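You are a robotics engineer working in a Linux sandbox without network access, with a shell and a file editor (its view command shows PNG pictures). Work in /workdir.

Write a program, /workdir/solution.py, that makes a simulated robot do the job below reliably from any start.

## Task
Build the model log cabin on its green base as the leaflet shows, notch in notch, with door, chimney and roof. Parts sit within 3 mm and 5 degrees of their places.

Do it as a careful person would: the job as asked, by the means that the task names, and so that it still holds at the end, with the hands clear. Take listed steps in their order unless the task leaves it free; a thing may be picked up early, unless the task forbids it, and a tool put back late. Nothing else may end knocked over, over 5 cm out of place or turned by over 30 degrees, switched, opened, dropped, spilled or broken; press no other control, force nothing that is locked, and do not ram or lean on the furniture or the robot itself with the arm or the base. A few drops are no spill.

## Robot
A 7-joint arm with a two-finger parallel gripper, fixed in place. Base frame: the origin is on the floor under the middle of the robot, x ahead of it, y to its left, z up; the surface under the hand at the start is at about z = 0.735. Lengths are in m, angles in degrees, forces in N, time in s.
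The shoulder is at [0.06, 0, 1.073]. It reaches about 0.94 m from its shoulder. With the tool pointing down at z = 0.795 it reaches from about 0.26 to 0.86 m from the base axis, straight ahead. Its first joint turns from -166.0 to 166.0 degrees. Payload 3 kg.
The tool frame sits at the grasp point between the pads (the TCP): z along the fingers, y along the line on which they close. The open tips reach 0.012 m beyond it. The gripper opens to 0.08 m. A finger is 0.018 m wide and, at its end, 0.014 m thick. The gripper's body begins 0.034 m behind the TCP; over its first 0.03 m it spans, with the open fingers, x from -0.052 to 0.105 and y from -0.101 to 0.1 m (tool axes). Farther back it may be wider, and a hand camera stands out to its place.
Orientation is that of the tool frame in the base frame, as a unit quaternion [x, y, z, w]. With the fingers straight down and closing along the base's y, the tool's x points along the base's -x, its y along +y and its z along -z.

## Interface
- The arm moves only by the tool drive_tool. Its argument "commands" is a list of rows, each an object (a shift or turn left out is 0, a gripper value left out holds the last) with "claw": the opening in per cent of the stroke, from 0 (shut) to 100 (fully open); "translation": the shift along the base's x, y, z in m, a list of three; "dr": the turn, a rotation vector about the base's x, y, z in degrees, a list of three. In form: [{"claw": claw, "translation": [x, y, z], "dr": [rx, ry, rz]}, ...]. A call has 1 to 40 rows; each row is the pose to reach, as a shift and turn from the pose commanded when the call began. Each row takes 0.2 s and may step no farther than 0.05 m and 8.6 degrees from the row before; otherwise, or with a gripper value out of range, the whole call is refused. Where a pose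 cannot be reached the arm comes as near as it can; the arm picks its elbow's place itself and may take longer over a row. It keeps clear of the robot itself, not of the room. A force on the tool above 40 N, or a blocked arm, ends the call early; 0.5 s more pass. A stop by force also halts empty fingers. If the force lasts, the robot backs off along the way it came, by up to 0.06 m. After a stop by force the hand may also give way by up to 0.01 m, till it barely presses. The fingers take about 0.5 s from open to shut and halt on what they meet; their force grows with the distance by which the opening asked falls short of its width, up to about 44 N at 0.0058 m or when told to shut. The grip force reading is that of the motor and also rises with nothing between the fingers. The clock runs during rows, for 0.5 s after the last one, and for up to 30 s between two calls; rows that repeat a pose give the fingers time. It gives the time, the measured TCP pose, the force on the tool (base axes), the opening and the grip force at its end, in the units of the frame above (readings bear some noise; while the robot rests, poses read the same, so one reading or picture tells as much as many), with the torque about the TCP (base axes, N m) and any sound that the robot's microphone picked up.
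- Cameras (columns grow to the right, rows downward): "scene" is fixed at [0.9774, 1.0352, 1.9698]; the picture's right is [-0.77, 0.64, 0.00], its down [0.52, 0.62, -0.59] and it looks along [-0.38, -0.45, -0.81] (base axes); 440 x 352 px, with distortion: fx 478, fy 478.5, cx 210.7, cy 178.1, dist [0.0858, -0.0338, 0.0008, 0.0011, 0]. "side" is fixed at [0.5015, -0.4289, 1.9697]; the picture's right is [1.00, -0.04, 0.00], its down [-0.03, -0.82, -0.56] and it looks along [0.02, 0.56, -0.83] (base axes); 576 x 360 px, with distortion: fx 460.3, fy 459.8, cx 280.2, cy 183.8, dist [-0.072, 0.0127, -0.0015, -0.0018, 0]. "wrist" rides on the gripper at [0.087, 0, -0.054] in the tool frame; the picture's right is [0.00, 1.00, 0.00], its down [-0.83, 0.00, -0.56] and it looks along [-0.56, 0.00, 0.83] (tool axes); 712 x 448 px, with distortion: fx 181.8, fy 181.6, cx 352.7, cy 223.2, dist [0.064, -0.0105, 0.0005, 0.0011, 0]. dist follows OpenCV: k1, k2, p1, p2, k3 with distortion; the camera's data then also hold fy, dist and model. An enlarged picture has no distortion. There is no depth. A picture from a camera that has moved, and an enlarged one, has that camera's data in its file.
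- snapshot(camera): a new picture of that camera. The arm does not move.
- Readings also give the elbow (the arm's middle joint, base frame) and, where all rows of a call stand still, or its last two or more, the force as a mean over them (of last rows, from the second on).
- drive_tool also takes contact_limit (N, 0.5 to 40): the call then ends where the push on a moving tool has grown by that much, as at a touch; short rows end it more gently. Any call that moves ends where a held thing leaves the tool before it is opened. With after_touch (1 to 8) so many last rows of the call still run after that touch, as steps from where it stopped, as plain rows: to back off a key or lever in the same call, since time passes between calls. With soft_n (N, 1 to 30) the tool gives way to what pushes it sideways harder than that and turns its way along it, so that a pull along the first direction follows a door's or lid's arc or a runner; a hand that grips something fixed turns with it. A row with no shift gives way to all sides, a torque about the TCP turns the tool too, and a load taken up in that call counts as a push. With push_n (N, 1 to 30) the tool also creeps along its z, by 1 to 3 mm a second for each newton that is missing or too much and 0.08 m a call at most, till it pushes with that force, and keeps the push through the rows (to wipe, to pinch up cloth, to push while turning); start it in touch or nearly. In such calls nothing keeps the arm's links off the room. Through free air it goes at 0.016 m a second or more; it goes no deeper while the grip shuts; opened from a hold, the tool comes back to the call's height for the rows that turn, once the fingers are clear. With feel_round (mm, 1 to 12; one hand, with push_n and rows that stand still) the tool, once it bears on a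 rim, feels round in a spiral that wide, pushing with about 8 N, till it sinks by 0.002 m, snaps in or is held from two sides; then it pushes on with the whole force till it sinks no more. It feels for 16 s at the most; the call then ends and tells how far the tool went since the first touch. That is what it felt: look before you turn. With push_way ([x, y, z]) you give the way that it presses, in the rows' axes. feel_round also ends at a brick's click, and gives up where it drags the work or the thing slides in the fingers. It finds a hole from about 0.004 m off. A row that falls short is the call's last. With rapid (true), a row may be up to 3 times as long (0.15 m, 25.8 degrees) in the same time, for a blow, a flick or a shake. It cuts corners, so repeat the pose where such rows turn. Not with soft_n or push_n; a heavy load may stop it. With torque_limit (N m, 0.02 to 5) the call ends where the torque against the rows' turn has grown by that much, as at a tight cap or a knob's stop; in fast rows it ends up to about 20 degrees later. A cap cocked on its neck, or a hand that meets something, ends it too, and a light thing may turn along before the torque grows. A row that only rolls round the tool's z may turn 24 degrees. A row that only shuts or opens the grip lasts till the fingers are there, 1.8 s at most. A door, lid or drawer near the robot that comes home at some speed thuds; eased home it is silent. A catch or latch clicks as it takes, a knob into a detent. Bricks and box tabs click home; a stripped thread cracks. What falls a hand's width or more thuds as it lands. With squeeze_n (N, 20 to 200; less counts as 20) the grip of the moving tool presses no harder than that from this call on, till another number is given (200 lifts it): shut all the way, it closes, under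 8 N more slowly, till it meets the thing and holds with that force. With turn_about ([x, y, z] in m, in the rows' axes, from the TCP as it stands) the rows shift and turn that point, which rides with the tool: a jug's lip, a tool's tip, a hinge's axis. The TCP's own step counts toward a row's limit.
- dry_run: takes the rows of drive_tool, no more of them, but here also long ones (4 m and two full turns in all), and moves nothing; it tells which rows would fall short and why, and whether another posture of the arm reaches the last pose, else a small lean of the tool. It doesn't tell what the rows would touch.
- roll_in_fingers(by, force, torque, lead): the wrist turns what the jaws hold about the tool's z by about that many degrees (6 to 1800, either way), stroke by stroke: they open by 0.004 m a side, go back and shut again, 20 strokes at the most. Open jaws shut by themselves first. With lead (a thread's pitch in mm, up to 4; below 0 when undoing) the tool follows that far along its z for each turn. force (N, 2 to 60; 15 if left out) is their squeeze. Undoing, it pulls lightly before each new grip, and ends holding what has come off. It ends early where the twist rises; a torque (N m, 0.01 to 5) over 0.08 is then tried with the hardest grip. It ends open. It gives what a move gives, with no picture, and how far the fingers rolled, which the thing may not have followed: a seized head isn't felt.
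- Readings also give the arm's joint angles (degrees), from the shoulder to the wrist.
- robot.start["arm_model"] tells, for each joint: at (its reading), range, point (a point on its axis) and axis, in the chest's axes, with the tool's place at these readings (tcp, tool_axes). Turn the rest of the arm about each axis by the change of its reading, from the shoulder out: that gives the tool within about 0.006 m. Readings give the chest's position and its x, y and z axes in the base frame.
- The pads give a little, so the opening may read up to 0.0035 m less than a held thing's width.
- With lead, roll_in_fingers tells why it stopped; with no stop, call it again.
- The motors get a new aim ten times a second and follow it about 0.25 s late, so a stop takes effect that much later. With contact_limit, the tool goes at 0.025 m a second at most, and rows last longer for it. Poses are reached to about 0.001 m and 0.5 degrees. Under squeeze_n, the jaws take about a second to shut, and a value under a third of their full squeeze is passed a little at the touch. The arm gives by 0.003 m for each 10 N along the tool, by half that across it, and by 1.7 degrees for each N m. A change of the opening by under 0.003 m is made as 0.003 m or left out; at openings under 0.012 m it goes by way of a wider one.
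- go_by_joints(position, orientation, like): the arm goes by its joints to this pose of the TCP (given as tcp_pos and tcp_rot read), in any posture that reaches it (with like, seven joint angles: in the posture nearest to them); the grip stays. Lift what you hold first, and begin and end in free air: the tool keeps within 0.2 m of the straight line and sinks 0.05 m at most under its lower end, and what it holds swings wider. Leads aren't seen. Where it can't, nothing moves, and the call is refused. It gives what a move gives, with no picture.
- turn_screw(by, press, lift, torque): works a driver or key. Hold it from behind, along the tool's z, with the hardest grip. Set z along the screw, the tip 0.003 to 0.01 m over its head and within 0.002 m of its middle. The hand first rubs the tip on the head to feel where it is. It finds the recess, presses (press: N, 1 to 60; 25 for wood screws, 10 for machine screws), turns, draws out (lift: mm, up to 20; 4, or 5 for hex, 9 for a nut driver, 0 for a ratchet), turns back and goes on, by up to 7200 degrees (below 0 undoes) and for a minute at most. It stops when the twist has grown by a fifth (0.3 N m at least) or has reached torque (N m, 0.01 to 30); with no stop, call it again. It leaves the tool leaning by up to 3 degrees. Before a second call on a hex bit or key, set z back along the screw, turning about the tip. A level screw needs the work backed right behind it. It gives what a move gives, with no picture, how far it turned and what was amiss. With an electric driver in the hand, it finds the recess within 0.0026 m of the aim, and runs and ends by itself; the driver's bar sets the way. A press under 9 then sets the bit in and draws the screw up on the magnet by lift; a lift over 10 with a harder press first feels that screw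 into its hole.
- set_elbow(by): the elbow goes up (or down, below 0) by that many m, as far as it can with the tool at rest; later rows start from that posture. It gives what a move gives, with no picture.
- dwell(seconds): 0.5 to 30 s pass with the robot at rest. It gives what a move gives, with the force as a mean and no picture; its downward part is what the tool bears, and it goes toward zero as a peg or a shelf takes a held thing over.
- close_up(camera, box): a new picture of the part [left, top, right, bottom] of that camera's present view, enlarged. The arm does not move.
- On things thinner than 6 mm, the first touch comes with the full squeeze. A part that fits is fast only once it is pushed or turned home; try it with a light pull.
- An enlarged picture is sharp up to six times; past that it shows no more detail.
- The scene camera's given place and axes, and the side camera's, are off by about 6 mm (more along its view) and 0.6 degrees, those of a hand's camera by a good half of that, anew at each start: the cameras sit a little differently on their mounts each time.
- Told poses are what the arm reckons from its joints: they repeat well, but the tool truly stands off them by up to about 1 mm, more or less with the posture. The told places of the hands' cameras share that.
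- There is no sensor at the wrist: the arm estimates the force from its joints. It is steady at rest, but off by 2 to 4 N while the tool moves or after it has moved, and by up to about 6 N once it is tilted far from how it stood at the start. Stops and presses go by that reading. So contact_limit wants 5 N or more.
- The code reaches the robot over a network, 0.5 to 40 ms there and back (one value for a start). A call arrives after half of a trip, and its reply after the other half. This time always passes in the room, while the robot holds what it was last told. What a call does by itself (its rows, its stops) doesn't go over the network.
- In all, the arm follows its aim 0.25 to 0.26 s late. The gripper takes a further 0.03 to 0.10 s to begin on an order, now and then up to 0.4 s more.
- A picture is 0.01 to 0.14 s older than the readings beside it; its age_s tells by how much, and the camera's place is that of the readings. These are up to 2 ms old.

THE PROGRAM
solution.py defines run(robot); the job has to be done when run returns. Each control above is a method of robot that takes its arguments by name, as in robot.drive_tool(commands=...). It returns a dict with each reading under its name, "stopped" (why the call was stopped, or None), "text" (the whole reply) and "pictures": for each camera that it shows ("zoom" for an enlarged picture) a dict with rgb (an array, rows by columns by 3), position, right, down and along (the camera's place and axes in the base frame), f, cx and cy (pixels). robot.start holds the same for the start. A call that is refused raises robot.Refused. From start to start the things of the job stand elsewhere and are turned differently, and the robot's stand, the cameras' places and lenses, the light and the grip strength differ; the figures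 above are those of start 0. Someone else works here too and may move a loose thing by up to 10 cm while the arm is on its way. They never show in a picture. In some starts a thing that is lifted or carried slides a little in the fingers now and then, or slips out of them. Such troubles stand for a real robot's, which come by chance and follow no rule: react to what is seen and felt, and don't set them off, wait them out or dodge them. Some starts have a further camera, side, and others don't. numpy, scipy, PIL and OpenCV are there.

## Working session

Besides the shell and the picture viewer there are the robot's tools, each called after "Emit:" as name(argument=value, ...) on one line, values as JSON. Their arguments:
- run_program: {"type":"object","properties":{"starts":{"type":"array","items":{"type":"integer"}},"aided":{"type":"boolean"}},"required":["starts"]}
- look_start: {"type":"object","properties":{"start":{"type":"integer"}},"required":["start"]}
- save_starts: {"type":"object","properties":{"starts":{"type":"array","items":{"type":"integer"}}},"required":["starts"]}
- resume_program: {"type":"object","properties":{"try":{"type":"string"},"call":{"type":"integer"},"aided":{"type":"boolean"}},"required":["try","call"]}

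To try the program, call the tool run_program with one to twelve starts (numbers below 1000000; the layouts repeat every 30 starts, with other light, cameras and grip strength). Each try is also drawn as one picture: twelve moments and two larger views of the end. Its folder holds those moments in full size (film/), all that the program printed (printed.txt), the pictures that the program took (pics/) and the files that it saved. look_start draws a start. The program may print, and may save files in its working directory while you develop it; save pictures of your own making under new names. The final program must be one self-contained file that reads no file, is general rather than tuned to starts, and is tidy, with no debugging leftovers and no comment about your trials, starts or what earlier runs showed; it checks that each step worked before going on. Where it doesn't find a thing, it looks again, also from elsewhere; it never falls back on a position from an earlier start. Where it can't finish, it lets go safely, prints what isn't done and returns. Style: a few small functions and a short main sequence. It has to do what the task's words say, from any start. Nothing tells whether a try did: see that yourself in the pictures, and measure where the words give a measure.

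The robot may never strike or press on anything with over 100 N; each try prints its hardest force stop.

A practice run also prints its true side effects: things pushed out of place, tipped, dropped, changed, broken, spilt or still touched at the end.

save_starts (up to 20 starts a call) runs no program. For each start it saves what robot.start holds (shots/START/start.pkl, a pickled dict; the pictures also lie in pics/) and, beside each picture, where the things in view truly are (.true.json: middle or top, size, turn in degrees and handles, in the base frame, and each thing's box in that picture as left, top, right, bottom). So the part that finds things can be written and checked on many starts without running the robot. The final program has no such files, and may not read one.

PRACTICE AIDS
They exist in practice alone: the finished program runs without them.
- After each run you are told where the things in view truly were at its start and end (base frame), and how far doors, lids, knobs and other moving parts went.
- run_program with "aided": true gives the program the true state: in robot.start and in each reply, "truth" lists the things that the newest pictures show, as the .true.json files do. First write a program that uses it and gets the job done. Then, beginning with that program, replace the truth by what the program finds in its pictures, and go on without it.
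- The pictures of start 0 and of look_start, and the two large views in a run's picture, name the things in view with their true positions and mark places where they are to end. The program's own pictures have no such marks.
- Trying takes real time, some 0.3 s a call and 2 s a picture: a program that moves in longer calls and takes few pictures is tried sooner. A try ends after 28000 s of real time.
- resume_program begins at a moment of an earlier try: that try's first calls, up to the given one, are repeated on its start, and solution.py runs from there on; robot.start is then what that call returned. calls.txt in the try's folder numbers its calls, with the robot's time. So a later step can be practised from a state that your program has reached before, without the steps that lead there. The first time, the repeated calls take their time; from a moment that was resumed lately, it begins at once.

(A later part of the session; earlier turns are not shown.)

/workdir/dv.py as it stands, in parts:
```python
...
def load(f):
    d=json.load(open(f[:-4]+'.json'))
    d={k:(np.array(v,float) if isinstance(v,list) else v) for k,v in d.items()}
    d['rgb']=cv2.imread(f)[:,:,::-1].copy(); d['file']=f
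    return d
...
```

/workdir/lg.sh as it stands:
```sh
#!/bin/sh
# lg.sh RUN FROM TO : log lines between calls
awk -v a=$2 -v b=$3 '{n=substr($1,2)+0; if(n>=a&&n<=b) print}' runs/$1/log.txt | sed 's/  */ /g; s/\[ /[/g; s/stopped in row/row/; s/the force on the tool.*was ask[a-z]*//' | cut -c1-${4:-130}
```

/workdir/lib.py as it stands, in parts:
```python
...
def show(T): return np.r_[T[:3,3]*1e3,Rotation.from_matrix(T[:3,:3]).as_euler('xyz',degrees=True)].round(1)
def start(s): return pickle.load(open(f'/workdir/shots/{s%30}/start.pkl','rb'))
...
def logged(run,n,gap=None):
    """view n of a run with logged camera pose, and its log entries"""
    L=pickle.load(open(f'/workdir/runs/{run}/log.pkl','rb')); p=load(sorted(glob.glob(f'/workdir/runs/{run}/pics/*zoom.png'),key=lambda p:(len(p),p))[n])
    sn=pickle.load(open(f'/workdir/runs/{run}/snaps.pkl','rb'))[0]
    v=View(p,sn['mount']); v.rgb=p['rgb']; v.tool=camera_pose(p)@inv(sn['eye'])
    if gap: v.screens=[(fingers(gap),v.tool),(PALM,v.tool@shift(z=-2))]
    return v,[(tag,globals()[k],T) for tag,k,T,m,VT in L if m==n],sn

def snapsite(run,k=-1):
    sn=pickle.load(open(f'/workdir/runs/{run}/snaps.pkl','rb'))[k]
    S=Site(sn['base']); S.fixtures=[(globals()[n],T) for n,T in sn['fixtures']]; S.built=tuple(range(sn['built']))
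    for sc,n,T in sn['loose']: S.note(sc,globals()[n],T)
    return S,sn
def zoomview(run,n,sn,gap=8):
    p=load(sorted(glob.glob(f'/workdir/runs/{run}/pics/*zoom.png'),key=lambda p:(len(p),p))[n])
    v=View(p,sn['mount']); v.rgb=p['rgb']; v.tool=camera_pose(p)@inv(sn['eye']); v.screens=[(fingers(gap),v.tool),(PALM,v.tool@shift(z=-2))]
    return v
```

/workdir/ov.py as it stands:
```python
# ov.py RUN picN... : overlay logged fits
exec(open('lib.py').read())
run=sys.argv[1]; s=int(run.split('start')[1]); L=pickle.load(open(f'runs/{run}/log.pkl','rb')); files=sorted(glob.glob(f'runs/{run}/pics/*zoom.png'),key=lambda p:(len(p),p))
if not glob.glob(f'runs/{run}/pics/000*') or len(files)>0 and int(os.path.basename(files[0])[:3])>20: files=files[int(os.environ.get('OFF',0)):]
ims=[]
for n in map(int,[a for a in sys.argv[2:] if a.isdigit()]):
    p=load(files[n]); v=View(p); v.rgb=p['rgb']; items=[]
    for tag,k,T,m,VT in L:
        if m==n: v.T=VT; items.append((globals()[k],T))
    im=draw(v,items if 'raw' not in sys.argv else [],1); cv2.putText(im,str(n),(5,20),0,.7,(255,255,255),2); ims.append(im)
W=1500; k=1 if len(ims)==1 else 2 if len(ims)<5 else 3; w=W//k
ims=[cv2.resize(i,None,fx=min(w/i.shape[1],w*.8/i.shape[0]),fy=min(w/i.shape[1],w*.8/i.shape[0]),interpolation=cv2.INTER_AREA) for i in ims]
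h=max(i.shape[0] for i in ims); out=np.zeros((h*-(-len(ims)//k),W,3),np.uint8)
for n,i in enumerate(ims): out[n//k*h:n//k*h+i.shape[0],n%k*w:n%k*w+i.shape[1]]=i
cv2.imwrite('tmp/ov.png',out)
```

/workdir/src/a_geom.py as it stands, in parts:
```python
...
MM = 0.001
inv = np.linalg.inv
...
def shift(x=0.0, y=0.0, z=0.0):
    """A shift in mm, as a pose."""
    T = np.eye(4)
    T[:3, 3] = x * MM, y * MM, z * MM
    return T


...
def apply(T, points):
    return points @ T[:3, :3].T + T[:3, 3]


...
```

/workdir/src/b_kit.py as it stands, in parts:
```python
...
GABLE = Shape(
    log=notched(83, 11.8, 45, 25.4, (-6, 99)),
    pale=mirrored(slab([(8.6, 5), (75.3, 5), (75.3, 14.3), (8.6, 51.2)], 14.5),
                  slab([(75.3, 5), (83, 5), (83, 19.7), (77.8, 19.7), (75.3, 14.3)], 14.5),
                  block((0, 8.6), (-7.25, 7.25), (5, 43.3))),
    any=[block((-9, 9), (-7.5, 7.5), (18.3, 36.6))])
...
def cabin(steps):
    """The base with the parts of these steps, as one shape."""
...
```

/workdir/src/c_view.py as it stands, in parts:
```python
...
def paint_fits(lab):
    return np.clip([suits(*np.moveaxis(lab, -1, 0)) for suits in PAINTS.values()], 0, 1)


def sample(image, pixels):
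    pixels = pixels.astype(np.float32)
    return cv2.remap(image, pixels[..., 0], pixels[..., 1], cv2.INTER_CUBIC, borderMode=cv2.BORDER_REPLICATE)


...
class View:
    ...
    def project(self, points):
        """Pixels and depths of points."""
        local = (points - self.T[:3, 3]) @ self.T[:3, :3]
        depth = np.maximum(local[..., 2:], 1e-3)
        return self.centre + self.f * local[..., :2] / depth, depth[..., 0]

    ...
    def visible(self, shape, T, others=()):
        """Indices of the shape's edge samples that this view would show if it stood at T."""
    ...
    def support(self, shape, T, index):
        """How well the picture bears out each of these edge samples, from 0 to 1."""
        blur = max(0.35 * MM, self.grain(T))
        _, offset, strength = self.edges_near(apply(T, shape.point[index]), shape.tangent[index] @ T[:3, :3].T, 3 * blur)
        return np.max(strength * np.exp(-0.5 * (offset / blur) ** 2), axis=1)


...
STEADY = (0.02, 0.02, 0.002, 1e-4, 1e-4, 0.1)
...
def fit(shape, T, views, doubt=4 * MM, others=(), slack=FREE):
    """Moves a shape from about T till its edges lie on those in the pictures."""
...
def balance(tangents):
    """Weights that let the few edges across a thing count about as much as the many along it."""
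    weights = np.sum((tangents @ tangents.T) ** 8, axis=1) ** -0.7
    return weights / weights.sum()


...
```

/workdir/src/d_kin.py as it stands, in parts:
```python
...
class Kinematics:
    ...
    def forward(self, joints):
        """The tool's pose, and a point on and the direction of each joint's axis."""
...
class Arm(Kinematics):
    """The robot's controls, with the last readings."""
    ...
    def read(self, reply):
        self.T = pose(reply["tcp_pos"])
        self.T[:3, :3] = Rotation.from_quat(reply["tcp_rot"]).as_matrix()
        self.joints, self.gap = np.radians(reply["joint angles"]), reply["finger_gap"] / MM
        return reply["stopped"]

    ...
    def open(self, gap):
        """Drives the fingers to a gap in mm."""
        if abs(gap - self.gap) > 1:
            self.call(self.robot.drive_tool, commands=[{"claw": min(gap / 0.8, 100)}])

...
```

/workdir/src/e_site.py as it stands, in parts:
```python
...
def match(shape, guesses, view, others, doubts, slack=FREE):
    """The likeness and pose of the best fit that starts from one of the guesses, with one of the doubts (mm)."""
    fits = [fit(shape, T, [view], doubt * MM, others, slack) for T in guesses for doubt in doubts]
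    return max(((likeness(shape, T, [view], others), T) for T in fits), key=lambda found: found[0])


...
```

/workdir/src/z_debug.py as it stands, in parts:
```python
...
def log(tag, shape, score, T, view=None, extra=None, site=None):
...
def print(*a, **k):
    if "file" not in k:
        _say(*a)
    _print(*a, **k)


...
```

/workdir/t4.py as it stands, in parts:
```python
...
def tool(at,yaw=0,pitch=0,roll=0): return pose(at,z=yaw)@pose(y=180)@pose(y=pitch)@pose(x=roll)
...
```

View /workdir/tmp/f.png

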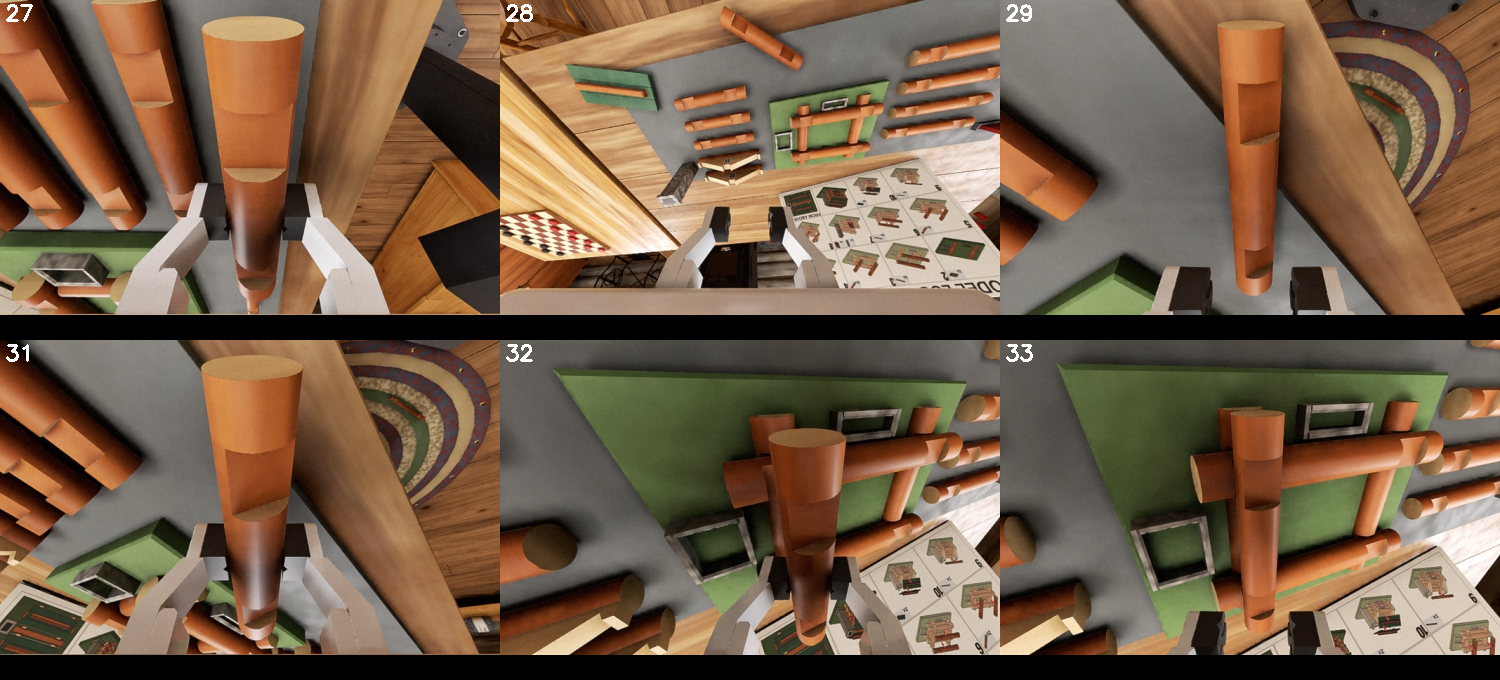

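```bash
cd /workdir && n=$(grep "gable slipped" runs/046_start66/log.txt | head -1 | cut -d' ' -f1 | tr -d c); ./lg.sh 046_start66 $((n-12)) $((n+90)) 140 | grep -v " down \|fixture\| shows "; echo; n=$(grep "gable is not" runs/046_start62/log.txt | head -1 | cut -d' ' -f1 | tr -d c); ./lg.sh 046_start62 $((n-22)) 700 140 | grep -v " down \|fixture\| shows " | head -50
```

```text
c378 base 0.33 [-0.1 0.5 -0.2 0. 0. -0.1] [-0.2 0.1 0.1 0. 0. 0.1] pic93
c378 seated door 0.78 [0.1 -68.1 0.3 0.6 -0.1 -179.9] [-0.3 1.5 0.5 0.6 -0.1 0.2] pic93
c384 sight gable 0.6 [252.2 80.4 -6. -0. -0. -0. ] pic94
c385 take gable 0.88 [288.2 80.4 23. 180. -0. -0. ] [36. 0. 29. 180. 0. 0.] 
c389 ! drive_tool row 4: the held thing left the tool; the commanded pose is [1.6, 0.0, -0.7] 0.0 []
c389 Trying again: the gable slipped out of the fingers
c402 sight gable 0.57 [257.5 64.1 -6.1 71.1 0.1 -1. ] pic98
c405 sight gable 0.55 [252.3 8.6 -6.3 95.8 0.1 0.1] pic99
c408 sight gable 0.55 [252.3 8.4 -6. 95.9 0.1 0.1] pic100
c408 take gable 4.52 [332.4 3.8 1.1 -173.9 15.1 1.7] [80.1 7.7 3.9 90. 0. -15. ] 
c413 load gable 0.46 [252.9 8.7 33.7 95.9 -0.1 -0.1] [0.5 -0.1 0.3 0.2 0. 0.2] pic101
c418 load gable 0.48 [282.1 -171.7 89.1 -24.1 -89.9 23.8] [-1.6 -0.5 -0.1 -0.3 0.2 -0.3] pic102
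c424 seated gable 0.5 [281.5 -172.8 64. 86.3 -90. -86.9] [-1. -1.1 -0.3 -0.4 -0. -0. ] pic103
c429 sight gable 0.39 [279.8 -173.2 64.4 175. -89.7 -175.6] pic104
c429 Trying again: the gable is not where it was
c460 sight gable 0.5 [279.7 -173.3 63.9 -129.8 89.9 49.5] pic113
c460 take gable 3.19 [250.6 -173. 99.9 -50.2 -89.9 -130.5] [-36. 0. 29. 180. 0. 180.] 
c465 load gable 0.35 [278.3 -172.7 125. -163.5 85.9 16.9] [19.4 0.6 -3.3 1.4 3.9 1.3] pic114
c468 load gable 0.43 [269.7 -173.8 91.4 7.4 74.7 -172.6] [7.8 1.3 -7. 0.7 -15.2 -2.5] pic115
c474 load gable 0.26 [-279.2 76.3 13.7 -1.3 -12.5 178.5] [-18.2 -2.5 5.3 0.9 -11.8 1.4] pic116
c474 Trying again: the gable does not show in the fingers

c315 take door 0.4 [-380. 48.5 32.6 -179.9 0.2 -89.9] [-0. -4. 52. 180. 0. -90.] 
c320 load door 0.73 [-380.1 53.7 21.6 1.4 -0.2 -0.2] [0.1 0.1 -1.1 0. -1.2 0.4] pic83
c325 load door 0.61 [0.4 -67.6 24.7 -0.2 -0.1 -0.2] [-0. -0. -0.1 -0. 0.2 0.1] pic84
c325 base 0.31 [-0.3 0.8 -0.9 -0. -0. 0. ] [0.2 0.6 -1.3 0. -0. -0. ] pic84
c331 base 0.37 [-0.5 0.6 -0.6 0. -0. 0.1] [-0.2 -0.2 0.3 0. -0. 0. ] pic85
c331 seated door 0.79 [0. -67.9 -0.5 -1.1 -0. 0.5] [0.4 -1.5 0.2 -1.1 -0. 0.4] pic85
c337 sight gable 0.14 [259.2 82. -8.3 -5.8 11.1 16.9] pic86
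c337 Trying again: the gable is not where it was
c382 sight gable 0.26 [75.8 44.2 61. -7.6 11.6 -88.1] pic101
c382 Trying again: the gable is not where it was
c422 sight gable 0.21 [20.4 60.4 103.8 -30. 31.6 -13.6] pic116
c422 Trying again: the gable is not where it was
c460 sight gable 0.69 [251.5 58. -7. 81. -0.3 179.5] pic129
c460 take gable 4.72 [262.4 75.7 6.6 -170.7 15.1 1.9] [-10.7 10.7 19.7 -90. -0. -165. ] 
c465 load gable 0.65 [251.3 58.3 33.6 81.1 -0.1 179.5] [-0.9 -0. -1.1 -0.4 0.1 0.1] pic130
c470 load gable 0.55 [423.6 -8.7 89.3 -82.7 89.8 7.8] [-0.7 -0. -0.4 0.3 0.2 -0.1] pic131
c476 seated gable 0.54 [423.1 -7.5 64.1 -105.6 89.5 -15.5] [0.9 -0.1 0.5 -0.1 0.1 -0.4] pic132
c505 sight gable 0.56 [422.8 -8. 66.4 8.8 89.7 100.1] pic141
c505 take gable 1.57 [422.3 15.1 120.5 180. 0.3 -88.8] [-54. 0. 23.3 -0. 90. 0. ] 
c510 load gable 0.56 [422.9 -7.7 105.9 -46.9 89.6 44.4] [-0.9 0.2 0.6 0.2 0.2 0.2] pic142
c513 load gable 0.54 [242.4 -119.2 89.5 50.9 89.5 141.3] [-0.2 -0.1 -0. -0.2 0. -0.1] pic143
c519 seated gable 0.57 [242.6 -120.6 65.8 7. 89.8 97.3] [-0.8 0.1 -0.7 -0.2 -0.2 0. ] pic144
c524 sight gable 0.36 [240.7 -131.6 87.3 173.3 78.1 -97.8] pic145
c524 Trying again: the gable is not where it was
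c537 sight gable 0.34 [240.9 -129. 80.3 173.4 74.7 -97. ] pic148
c537 Trying again: the gable is not where it was
c550 sight gable 0.34 [242.3 -119.7 65.2 177.2 88.8 -92.3] pic151
c550 Trying again: the gable is not where it was
c564 sight gable 0.7 [241.9 -120.1 64.2 74.2 89.7 164.7] pic154
c564 take gable 4.24 [241.9 -91.7 102.3 -179.5 59.9 90.9] [-38. 0. 28.5 180. -30. 0. ] 
c569 load gable 0.67 [242. -120.4 104.1 56.8 89.8 147.5] [-0. -0.4 0.6 -0.1 -0.4 0. ] pic155
c573 load gable 0.25 [58.5 -17.8 130.8 -0.7 -18.5 -89.9] [17.9 0.7 -10.6 -0.7 18.6 -0.6] pic156
c573 Trying again: the gable does not show in the fingers
c578 load gable 0.27 [59.4 -6.9 126.7 -0.3 -24.3 -89.1] [5.1 1. -8.6 -0. 24.4 -0.5] pic157
c578 Trying again: the gable does not show in the fingers
c595 sight gable 0.67 [238.3 -143.2 -7. 0.1 -0.3 88.1] pic159
c595 take gable 1.06 [239.9 -97.4 20.5 179.9 0.3 -91.9] [46. 0. 27.3 180. 0. 180. ] 
c600 load gable 0.64 [238.2 -142.3 32.4 0.1 -0.1 88.2] [-1.1 0.2 0.7 -0.1 0.1 0. ] pic160
c604 load gable 0.25 [47.1 -6.1 105.3 11.6 -2.1 91.3] [7.6 7.6 -7.2 -11.8 -2.5 -1.1] pic161
c604 Trying again: the gable does not show in the fingers
c609 load gable 0.24 [58.5 -6. 121.9 5.8 -19.8 83. ] [18.9 -5.8 -36.7 -5.7 -20. 7.1] pic162
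c609 Trying again: the gable does not show in the fingers
c615 ! drive_tool row 9:  [-1.7, -2.3, 2.3] 0.0141 []
c625 sight gable 0.58 [237.9 -149.9 -7. 0. -0.3 88.1] pic164
c625 take gable 1.04 [236.7 -186. 21.8 180. 0.3 -91.9] [-36. 0. 29. 180. 0. 180.] 
c630 load gable 0.51 [237.6 -150.4 32.8 0. 0.3 88.4] [0.2 0.1 0. 0. 0.7 -0. ] pic165
c634 load gable 0.53 [58.8 -2. 96.7 -0. 4.1 90.2] [0.2 0.1 -1.3 -0.2 4.4 0. ] pic166
c634 Trying again: the cabin does not show where it stood
c639 load gable 0.51 [59. 0.7 97.3 -0.2 0.8 90.3] [-0.5 0. 0.7 0.2 0.6 -0.1] pic167
c639 Trying again: the cabin does not show where it stood
```

```bash
cd /workdir && python ov.py 046_start62 86 101 145 148 156 157 161 162 166
```

```text
(no output)
```

View /workdir/tmp/ov.png

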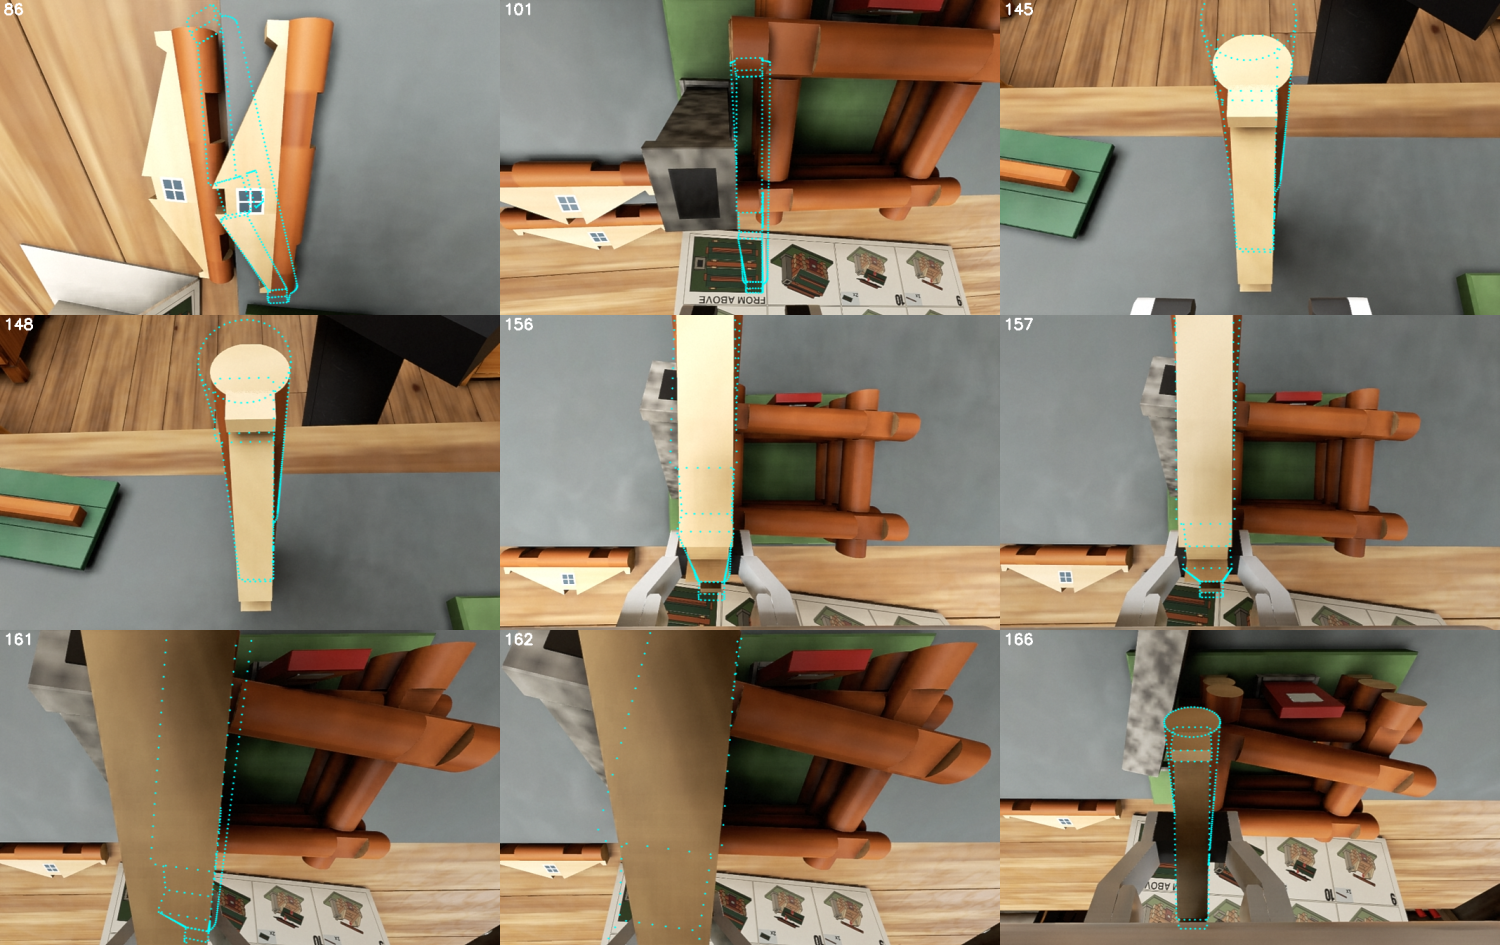

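```bash
cd /workdir && python ov.py 046_start66 98 100 101 102 103 104 114 115 116
```

```text
(no output)
```

View /workdir/tmp/ov.png

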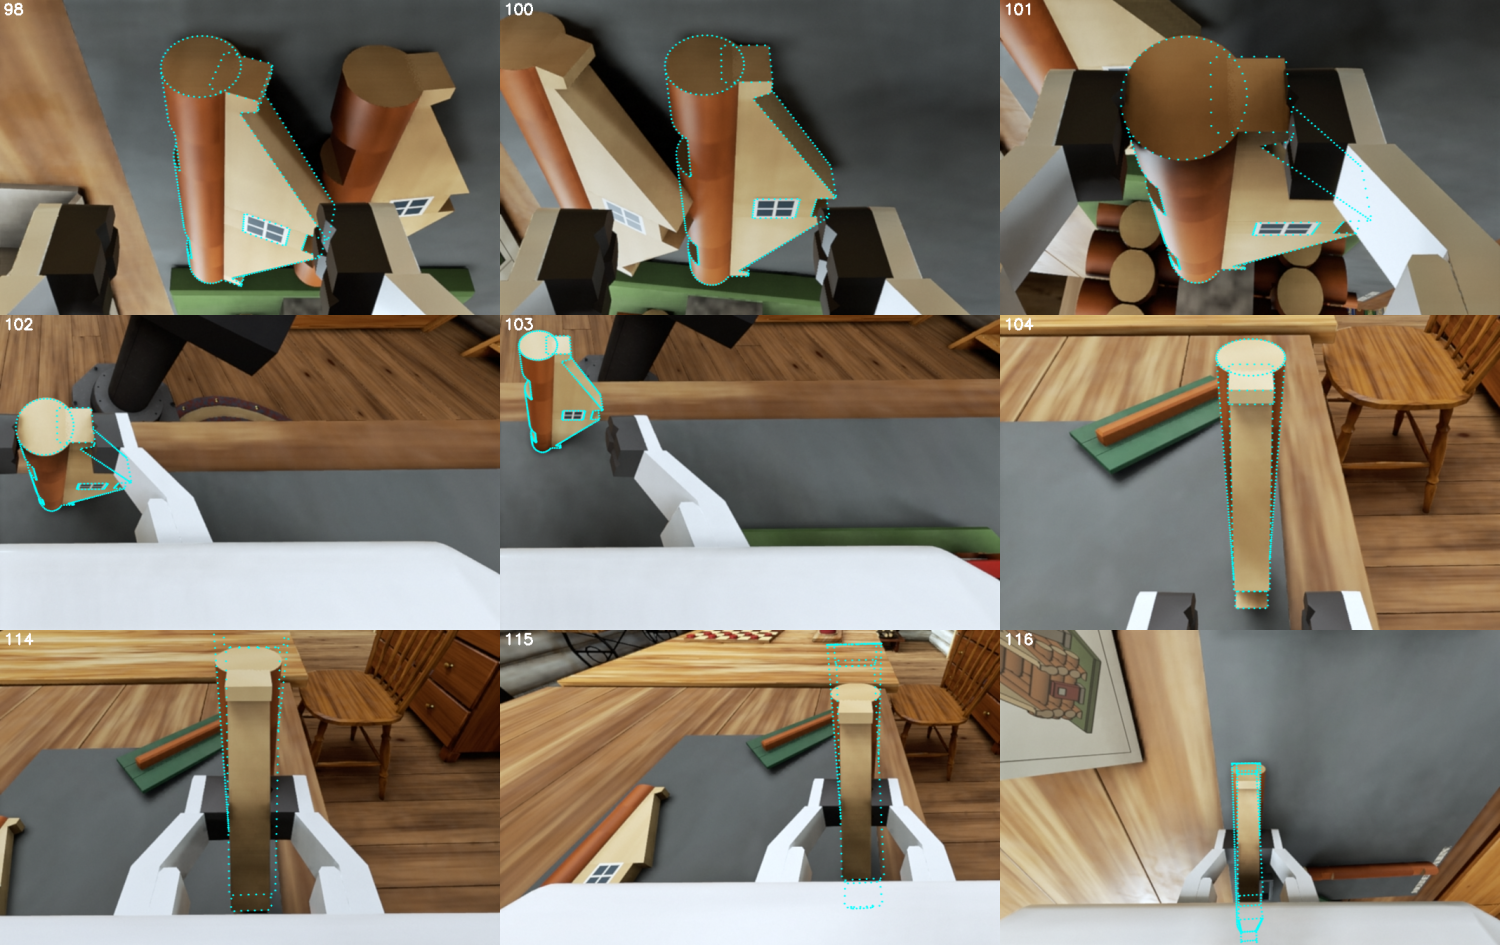

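```bash
cd /workdir && cat > t55.py <<'E'
exec(open('lib.py').read())
def parts(sh,T,v):
    idx=v.visible(sh,T); sup=v.support(sh,T,idx); w=balance(sh.tangent[idx])
    col=paint_fits(sample(v.lab,v.project(apply(T,sh.inner[idx]))[0][None])[0])[sh.paint[idx],np.arange(len(idx))]
    return idx,sup,w,col
ims=[]
for run,n,m in [('046_start66',114,113),('046_start62',156,155),('046_start62',161,160),('046_start62',145,144),('046_start66',104,103),('046_start62',160,159)]:
    v,items,sn=logged(run,n,14); v0,it0,_=logged(run,m,14)
    L=pickle.load(open(f'runs/{run}/log.pkl','rb'))
    tag,_,T0=[i for i in it0 if i[1] is GABLE][0]
    if tag=='load': T=v.tool@inv(v0.tool)@T0
    elif items[0][0]=='load': T=shift(z=40)@T0
    else: T=T0; v.screens=[]
    out=[]
    for TT in (T,fit(GABLE,T,[v],1.5*MM)):
        idx,sup,w,col=parts(GABLE,TT,v); out.append(f'n{len(idx)} e{w@sup:.2f} c{col.mean():.2f}')
    print(run,n,out,show(inv(T)@TT))
    im=v.rgb[:,:,::-1].copy()
    for p,s,c in zip(v.project(apply(TT,GABLE.point[idx]))[0],sup,col): cv2.circle(im,tuple(np.round(p*8).astype(int)),12,(255*(c<.5),255*s,255*(1-s)),-1,cv2.LINE_AA,3)
    s=min(500/im.shape[1],450/im.shape[0]); im=cv2.resize(im,None,fx=s,fy=s); ims.append(np.pad(im,((0,450-im.shape[0]),(0,500-im.shape[1]),(0,0))))
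cv2.imwrite('tmp/ov.png',np.vstack([np.hstack(ims[:3]),np.hstack(ims[3:])]))
E
python t55.py
```

```text
046_start66 114 ['n191 e0.51 c0.53', 'n191 e0.70 c0.54'] [ 0.3 -0.2  0.2 -0.   0.2 -0. ]Traceback (most recent call last):
  File "/workdir/t55.py", line 19, in <module>
    for p,s,c in zip(v.project(apply(TT,GABLE.point[idx]))[0],sup,col): cv2.circle(im,tuple(np.round(p*8).astype(int)),12,(255*(c<.5),255*s,255*(1-s)),-1,cv2.LINE_AA,3)
                                                                        ~~~~~~~~~~^^^^^^^^^^^^^^^^^^^^^^^^^^^^^^^^^^^^^^^^^^^^^^^^^^^^^^^^^^^^^^^^^^^^^^^^^^^^^^^^^^^^^^
cv2.error: OpenCV(4.12.0) :-1: error: (-5:Bad argument) in function 'circle'
> Overload resolution failed:
>  - Scalar value for argument 'color' is not numeric
>  - Scalar value for argument 'color' is not numeric
```

View /workdir/tmp/ov.png

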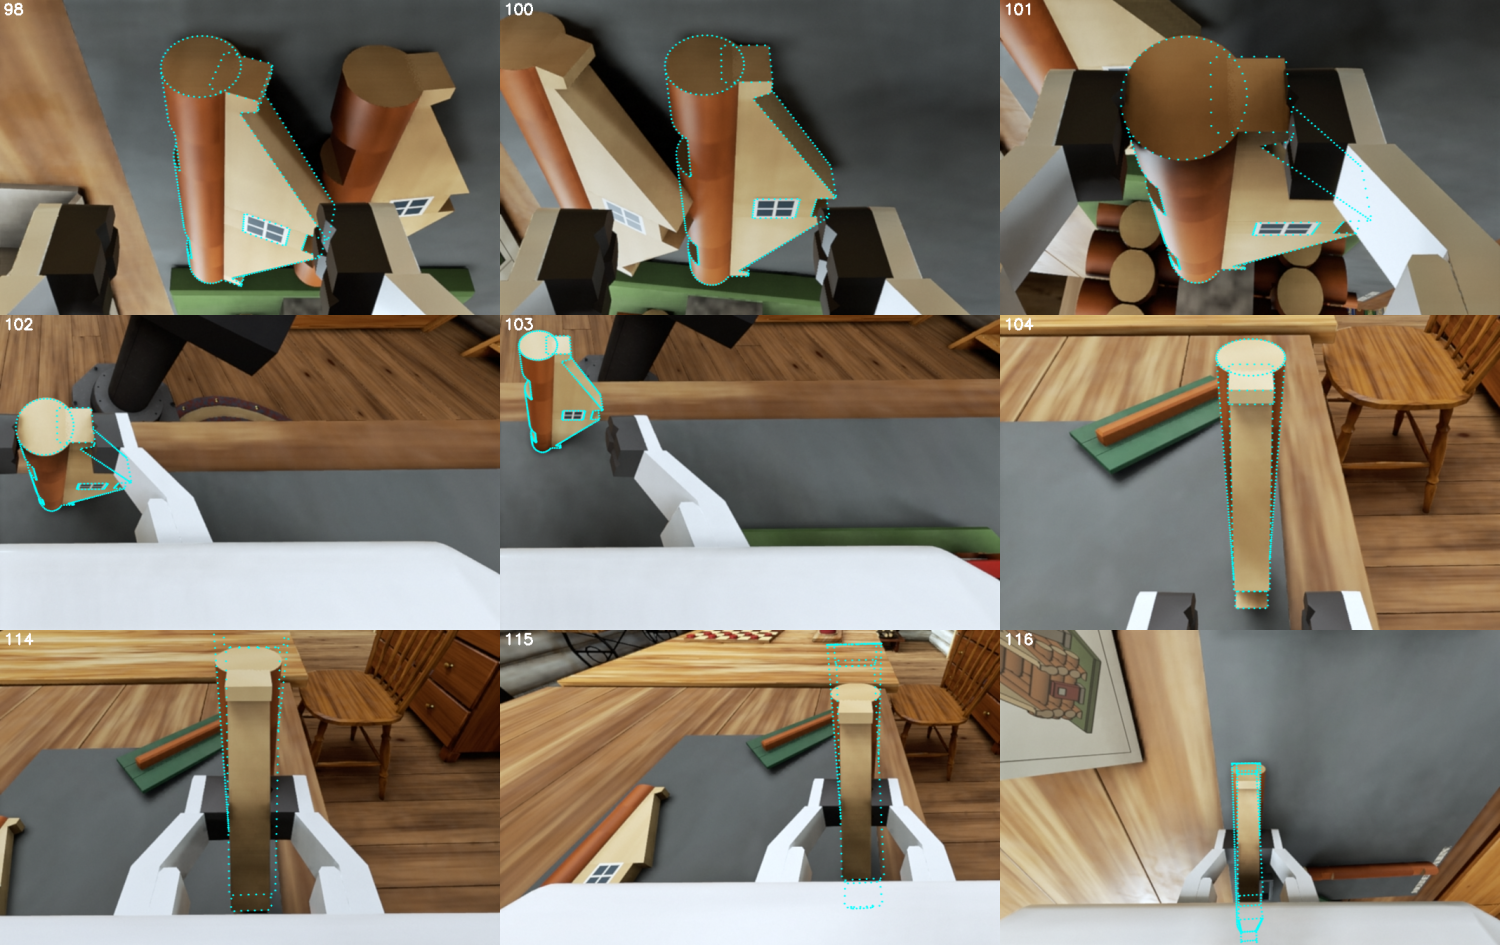

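```bash
cd /workdir && sed -i 's/(255\*(c<.5),255\*s,255\*(1-s))/(255*int(c<.5),float(255*s),float(255*(1-s)))/' t55.py && python t55.py
```

```text
046_start66 114 ['n191 e0.51 c0.53', 'n191 e0.70 c0.54'] [ 0.3 -0.2  0.2 -0.   0.2 -0. ]
046_start62 156 ['n338 e0.06 c0.68', 'n352 e0.20 c0.69'] [-0.2 -3.1  4.6 -0.8  0.1 -2.1]
046_start62 161 ['n198 e0.01 c0.89', 'n185 e0.02 c0.92'] [-2.7 -0.2 -0.5 -1.7  2.7 -0.3]
046_start62 145 ['n271 e0.30 c0.46', 'n268 e0.71 c0.50'] [ 1.3  0.6  1.  -0.   0.5  0.3]
046_start66 104 ['n311 e0.34 c0.54', 'n302 e0.74 c0.54'] [ 0.1 -0.5  1.8  0.   0.2 -0. ]
046_start62 160 ['n192 e0.72 c0.90', 'n199 e0.79 c0.89'] [ 0.9  0.2 -0.6 -0.   0.2  0.1]
```

View /workdir/tmp/ov.png

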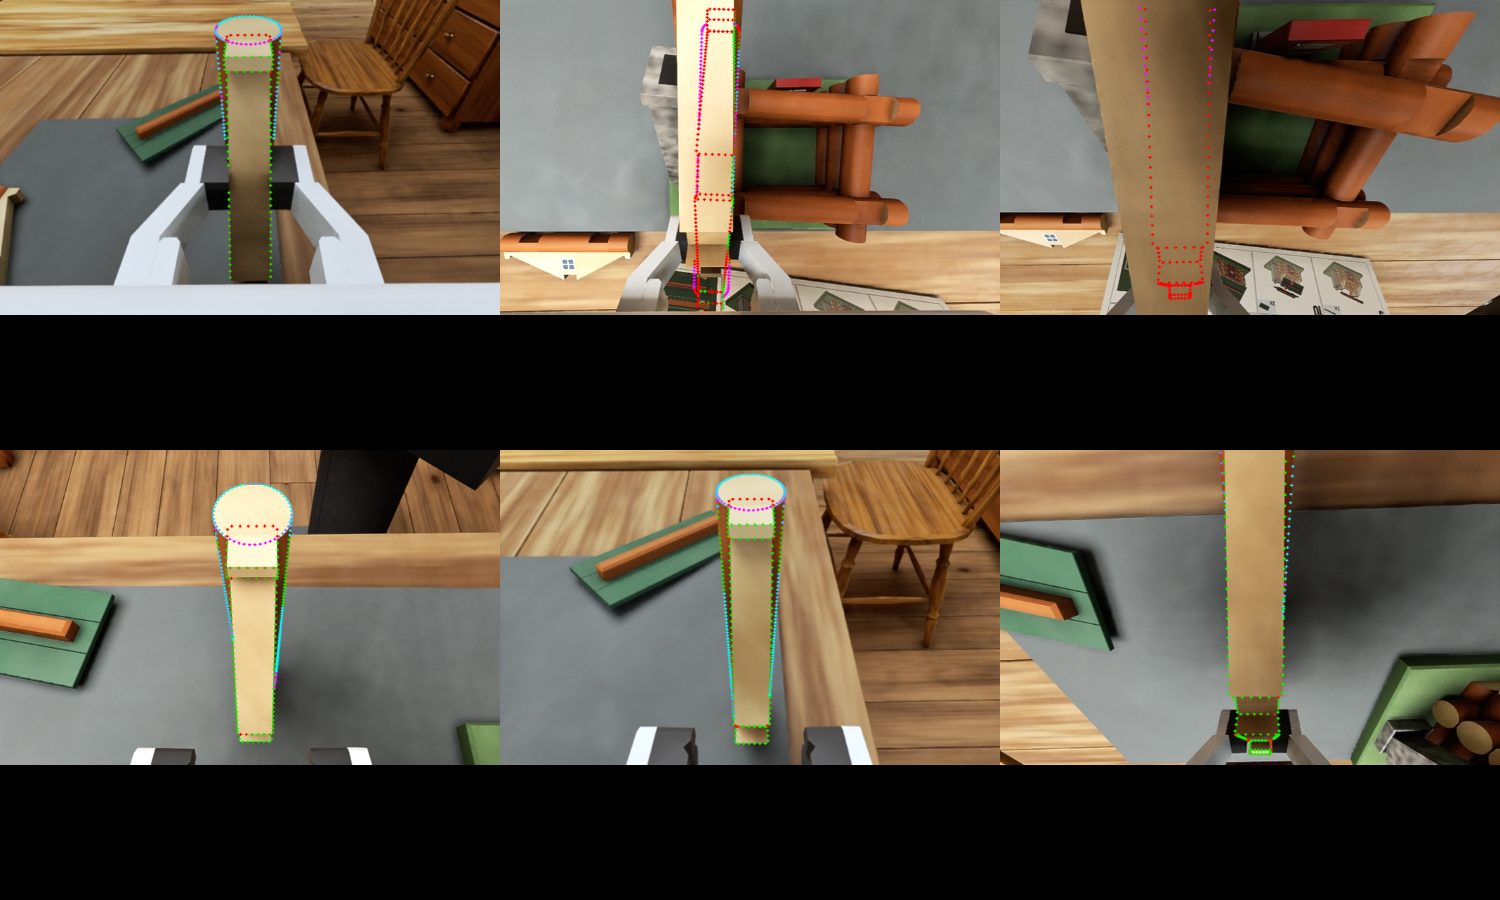

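```bash
cd /workdir && cat > mv.py <<'E'
# mv.py RUN FROM TO: tcp in cabin frame, joints, force, gap
exec(open('lib.py').read())
import re
class R: pass
run=sys.argv[1]; r=R(); r.start=start(int(run.split('start')[1])); arm=Arm(r); B=pickle.load(open(f'runs/{run}/snaps.pkl','rb'))[0]['base']
for l in open(f'runs/{run}/moves.txt'):
    c=int(l.split()[0][1:])
    if int(sys.argv[2])<=c<=int(sys.argv[3]):
        g=[np.array(eval(x)) for x in re.findall(r'\[[^\]]*\]',l)]; T=inv(B)@arm.forward(np.radians(g[0]))[0]
        print(*l.split()[:3],(apply(inv(B),g[2])*1e3).round().astype(int).tolist(),show(T)[3:].round().astype(int).tolist(),g[0].round().astype(int).tolist(),g[3].tolist(),l.split()[-1])
E
python mv.py 046_start62 567 604
```

```text
c567 drive 1187.8 [242, -91, 103] [-180, 60, 91] [30, 49, 2, 80, -13, 110, -190] [0.1, -2.3, 1.4] 0.0135
c568 drive 1189.1 [242, -92, 142] [-180, 60, 91] [30, 45, 3, 80, -13, 114, -190] [0.7, -4.3, 1.1] 0.0135
c570 drive 1190.6 [242, -92, 213] [-180, 60, 91] [29, 40, 4, 78, -14, 121, -191] [-0.4, -4.0, 1.7] 0.0135
c571 drive 1199.2 [59, 40, 211] [-180, -30, -90] [64, 43, -26, 71, 15, 100, -6] [-0.4, -1.9, -0.8] 0.0135
c572 drive 1200.5 [59, 38, 128] [-180, -30, -90] [63, 48, -24, 76, 16, 91, -6] [-0.4, -2.1, 1.0] 0.0141
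c574 drive 1202.3 [59, 38, 128] [-180, -30, -90] [63, 48, -24, 76, 16, 91, -6] [-0.3, -2.1, 0.9] 0.0141
c575 drive 1203.4 [59, 39, 168] [-180, -30, -90] [63, 45, -24, 74, 15, 95, -6] [0.0, -2.2, -1.7] 0.0141
c576 drive 1204.5 [59, 38, 167] [-180, -31, -90] [63, 45, -24, 74, 15, 95, -6] [-0.5, -1.5, -1.2] 0.0141
c577 drive 1205.7 [59, 40, 127] [-180, -30, -90] [64, 48, -25, 75, 17, 92, -7] [-0.8, -3.2, 1.1] 0.0141
c579 drive 1207.4 [59, 40, 127] [-180, -30, -90] [64, 48, -25, 75, 17, 92, -7] [-0.8, -3.2, 1.1] 0.0141
c580 drive 1208.5 [59, 40, 167] [180, -30, -90] [63, 45, -25, 73, 16, 96, -7] [-0.1, -2.5, 0.8] 0.0141
c581 drive 1209.8 [59, 40, 207] [-180, -30, -90] [63, 43, -25, 71, 14, 100, -6] [-1.4, -3.2, 1.0] 0.0141
c582 drive 1218.3 [242, -92, 207] [-180, 60, 91] [29, 41, 5, 78, -14, 121, -191] [-0.5, -2.4, 0.5] 0.0141
c583 drive 1219.7 [242, -92, 142] [-180, 60, 90] [30, 46, 3, 80, -13, 114, -190] [-1.7, -4.2, 1.9] 0.0141
c584 drive 1222.6 [242, -92, 104] [-179, 60, 91] [29, 49, 4, 80, -13, 111, -189] [-1.0, -4.1, 6.9] 0.0141
c585 drive 1223.9 [242, -92, 104] [-179, 60, 91] [29, 49, 4, 80, -13, 111, -189] [0.0, -3.5, 2.8] 0.0339
c586 drive 1225.0 [242, -92, 104] [-179, 60, 91] [29, 49, 4, 80, -13, 111, -189] [-0.1, -3.4, 2.9] 0.042
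c587 drive 1226.1 [242, -40, 133] [-179, 60, 91] [31, 59, 4, 57, -14, 123, -191] [-0.1, -3.5, 1.9] 0.042
c588 drive 1227.3 [243, -40, 173] [-179, 60, 91] [31, 56, 4, 56, -14, 127, -192] [-0.2, -4.1, 0.6] 0.042
c589 go_by 1230.2 [250, -41, 216] [150, -2, -6] [30, 27, -1, 93, -6, 90, -97] [-1.4, -4.4, 1.5] 0.042
c590 go_by 1233.2 [241, -92, 260] [180, 0, -107] [31, -2, -4, 129, 0, 53, 0] [-0.7, -1.5, 1.0] 0.042
c592 drive 1235.7 [241, -92, 260] [180, 0, -107] [31, -2, -4, 129, 0, 53, 0] [-0.7, -1.5, 1.1] 0.03
c593 go_by 1236.8 [240, -98, 173] [180, 1, -92] [30, 5, -4, 135, 1, 40, -16] [-1.9, -1.7, 0.6] 0.03
c594 drive 1238.3 [240, -99, 81] [-180, 0, -92] [26, 17, 0, 136, 0, 28, -15] [-2.4, -2.4, 0.2] 0.03
c596 drive 1239.3 [240, -98, 56] [180, 0, -92] [26, 20, 1, 135, 0, 24, -16] [-2.9, -2.1, 0.5] 0.03
c597 drive 1241.5 [240, -98, 21] [-180, 0, -92] [26, 26, 0, 134, -1, 20, -15] [0.4, -1.8, 1.2] 0.03
c598 drive 1242.4 [240, -98, 21] [-180, 0, -92] [26, 26, 0, 134, -1, 20, -15] [0.2, -1.7, 1.1] 0.0138
c599 drive 1243.7 [240, -97, 60] [-180, 0, -92] [26, 20, 1, 135, -1, 25, -15] [-1.7, -2.4, 0.5] 0.0138
c601 drive 1245.6 [240, -97, 196] [-180, 0, -92] [26, 3, 2, 134, 0, 44, -15] [-1.9, -3.4, -0.1] 0.0138
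c602 drive 1250.8 [60, 45, 196] [-180, 0, -90] [38, 22, 10, 107, -5, 52, 6] [-2.9, -2.5, 1.6] 0.0138
c603 drive 1252.1 [60, 45, 127] [-180, 0, -90] [38, 28, 9, 108, -6, 45, 7] [-0.5, -0.8, 4.1] 0.0141
```

```bash
cd /workdir && cat > t56.py <<'E'
exec(open('lib.py').read())
run=sys.argv[1]; S,sn=snapsite(run,int(sys.argv[2])); sh=cabin(S.built); B=S.base
for n in map(int,sys.argv[3:]):
    v=zoomview(run,n,sn,30)
    k=len(v.visible(sh,B))
    if k<300: continue
    sc,T=match(sh,[B@shift(x,y) for x in (0,-9,-17) for y in (0,)],v,(),(2,5),STEADY)
    print(n,k,round(sc,2),show(inv(B)@T)[[0,1,2,5]])
E
python t56.py 046_start62 -1 85 87 92 99 100 101 102 107 115 116 117 122 128 131 137 143 146 156 158 166
```

```text
85 1568 0.35 [ 0.1  0.  -0.1  0. ]
87 1972 0.56 [1.3 0.1 1.3 0.1]
100 2315 0.58 [-0.6  0.6  0.   0. ]
101 1825 0.52 [ 0.7 -0.7  0.9  0.2]
102 2550 0.55 [ 1.  -0.4  2.4  0.1]
107 2786 0.63 [-0.1 -0.5  1.   0. ]
115 2476 0.59 [-0.1 -0.   0.8 -0.1]
116 1745 0.65 [ 0.8 -0.7  0.5  0.1]
117 2633 0.6 [ 0.8 -0.9  1.3  0. ]
122 2638 0.5 [ 0.1 -0.9  1.6  0.1]
128 573 0.49 [ 0.8 -1.6  0.8  0.3]
137 2691 0.53 [-17.9  -0.8   0.5   0.4]
143 2289 0.5 [-18.2  -0.4   0.2   0.4]
146 2492 0.45 [-17.3  -1.1   0.8   0.3]
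156 1968 0.18 [-17.   -1.3  -0.2  -2. ]
158 2491 0.33 [-16.8  -2.3  -0.   -1.2]
166 2241 0.16 [-15.   -1.7   0.8  -1.1]
```

```bash
cd /workdir && python mv.py 046_start62 455 492 | cut -c1-140; grep -c . runs/046_start62/calls.txt; grep -n "pic12[89]\|pic13[0-7]" runs/046_start62/log.txt | cut -c1-60
```

```text
c455 go_by 945.5 [280, 1, 280] [180, 0, 162] [26, 13, 0, 106, 0, 61, 90] [-3.7, -1.1, 0.0] 0.03
c457 drive 967.3 [279, 1, 279] [180, 0, 162] [26, 13, 0, 106, 0, 61, 90] [-4.4, -1.3, 0.4] 0.0792
c458 go_by 973.1 [278, 65, 173] [-169, 15, 2] [22, 29, 3, 101, 22, 48, -125] [-0.7, -2.9, 0.3] 0.0792
c459 drive 974.6 [280, 64, 64] [-168, 15, 2] [20, 40, 6, 101, 24, 37, -130] [-4.1, -2.9, 1.3] 0.0792
c461 drive 975.7 [271, 70, 40] [-171, 15, 2] [21, 43, 5, 97, 23, 38, -127] [-1.4, -2.7, 0.9] 0.0792
c462 drive 977.8 [263, 76, 6] [-171, 15, 2] [23, 48, 4, 95, 24, 36, -128] [-1.3, -1.8, 2.6] 0.0792
c463 drive 979.2 [262, 76, 6] [-170, 15, 2] [23, 48, 5, 96, 24, 35, -128] [-2.0, -0.5, 1.5] 0.0615
c464 drive 980.5 [263, 76, 46] [-170, 15, 2] [23, 43, 4, 97, 23, 38, -127] [-2.6, -0.3, 1.6] 0.0615
c466 drive 1006.1 [262, 76, 141] [-170, 15, 2] [22, 33, 4, 99, 21, 46, -123] [-2.5, -2.0, 1.1] 0.0615
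c467 drive 1009.4 [335, -3, 92] [165, -26, 1] [47, 37, -22, 102, -20, 52, -90] [-0.8, -1.7, 1.3] 0.0615
c468 drive 1013.0 [413, 12, 141] [180, -75, 1] [70, 51, -50, 106, -64, 43, -45] [-2.1, -5.3, 1.7] 0.0615
c469 drive 1014.1 [415, 11, 101] [-180, -75, 0] [68, 56, -48, 104, -63, 42, -42] [-3.0, -5.0, 3.4] 0.0615
c471 drive 1015.7 [413, 12, 103] [-180, -74, 0] [68, 55, -48, 104, -63, 42, -42] [-0.3, -6.6, 0.8] 0.0615
c472 drive 1017.2 [415, 12, 82] [179, -75, 1] [67, 58, -46, 102, -63, 42, -41] [-3.9, -3.8, 2.8] 0.0615
c473 drive 1018.5 [414, 11, 77] [-178, -75, -1] [67, 58, -46, 102, -63, 42, -40] [-2.7, -4.0, 1.2] 0.0615
c474 drive 1019.4 [414, 11, 77] [-178, -75, -1] [67, 58, -46, 102, -63, 42, -40] [-2.7, -4.0, 1.8] 0.0795
c475 drive 1020.7 [356, 11, 93] [-179, -75, -1] [73, 54, -45, 106, -61, 47, -41] [-3.8, -2.9, 2.0] 0.0795
c477 drive 1023.4 [356, 11, 173] [-179, -75, -1] [77, 44, -50, 110, -62, 49, -47] [-3.8, -3.9, 3.0] 0.0795
c478 drive 1024.4 [356, 11, 193] [-179, -75, -1] [78, 42, -51, 111, -63, 50, -48] [-1.7, -4.4, 4.2] 0.0795
c479 go_by 1026.5 [160, 71, 235] [-131, -30, -65] [55, 29, -5, 97, -56, 73, -6] [-3.4, -1.8, 2.6] 0.0795
c480 go_by 1028.1 [-87, 61, 285] [-151, 4, -89] [68, 28, -1, 85, -29, 78, 32] [-2.1, -2.8, 0.2] 0.0795
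c481 go_by 1030.4 [-339, -41, 370] [-180, 0, -120] [80, 26, 3, 73, -1, 81, 69] [-1.3, -1.9, 1.2] 0.0795
c484 go_by 1032.7 [-107, 51, 373] [-180, 0, -140] [59, 20, 2, 82, -1, 78, 68] [0.1, -1.1, 1.6] 0.0795
c485 go_by 1034.7 [136, 49, 373] [180, 0, -160] [40, 14, -1, 90, 0, 75, 66] [0.3, -2.9, 1.3] 0.0795
c486 go_by 1036.0 [350, -40, 370] [-180, 0, -180] [19, 8, 0, 99, 0, 73, 65] [-1.8, -1.4, 1.9] 0.0795
c489 go_by 1038.1 [172, -13, 371] [-180, 0, -180] [28, 3, 8, 105, -1, 72, 82] [-0.6, -1.9, -0.6] 0.0795
c490 go_by 1039.6 [0, -41, 370] [-180, 0, -180] [37, -1, 17, 111, 0, 71, 99] [-1.2, -2.6, 0.9] 0.0795
652
184:c460 sight gable 0.69 [251.5  58.   -7.   81.   -0.3 179
186:c465 load gable 0.65 [251.3  58.3  33.6  81.1  -0.1 179.
187:c470 load gable 0.55 [423.6  -8.7  89.3 -82.7  89.8   7.
190:c476 seated gable 0.54 [ 423.1   -7.5   64.1 -105.6   89
```

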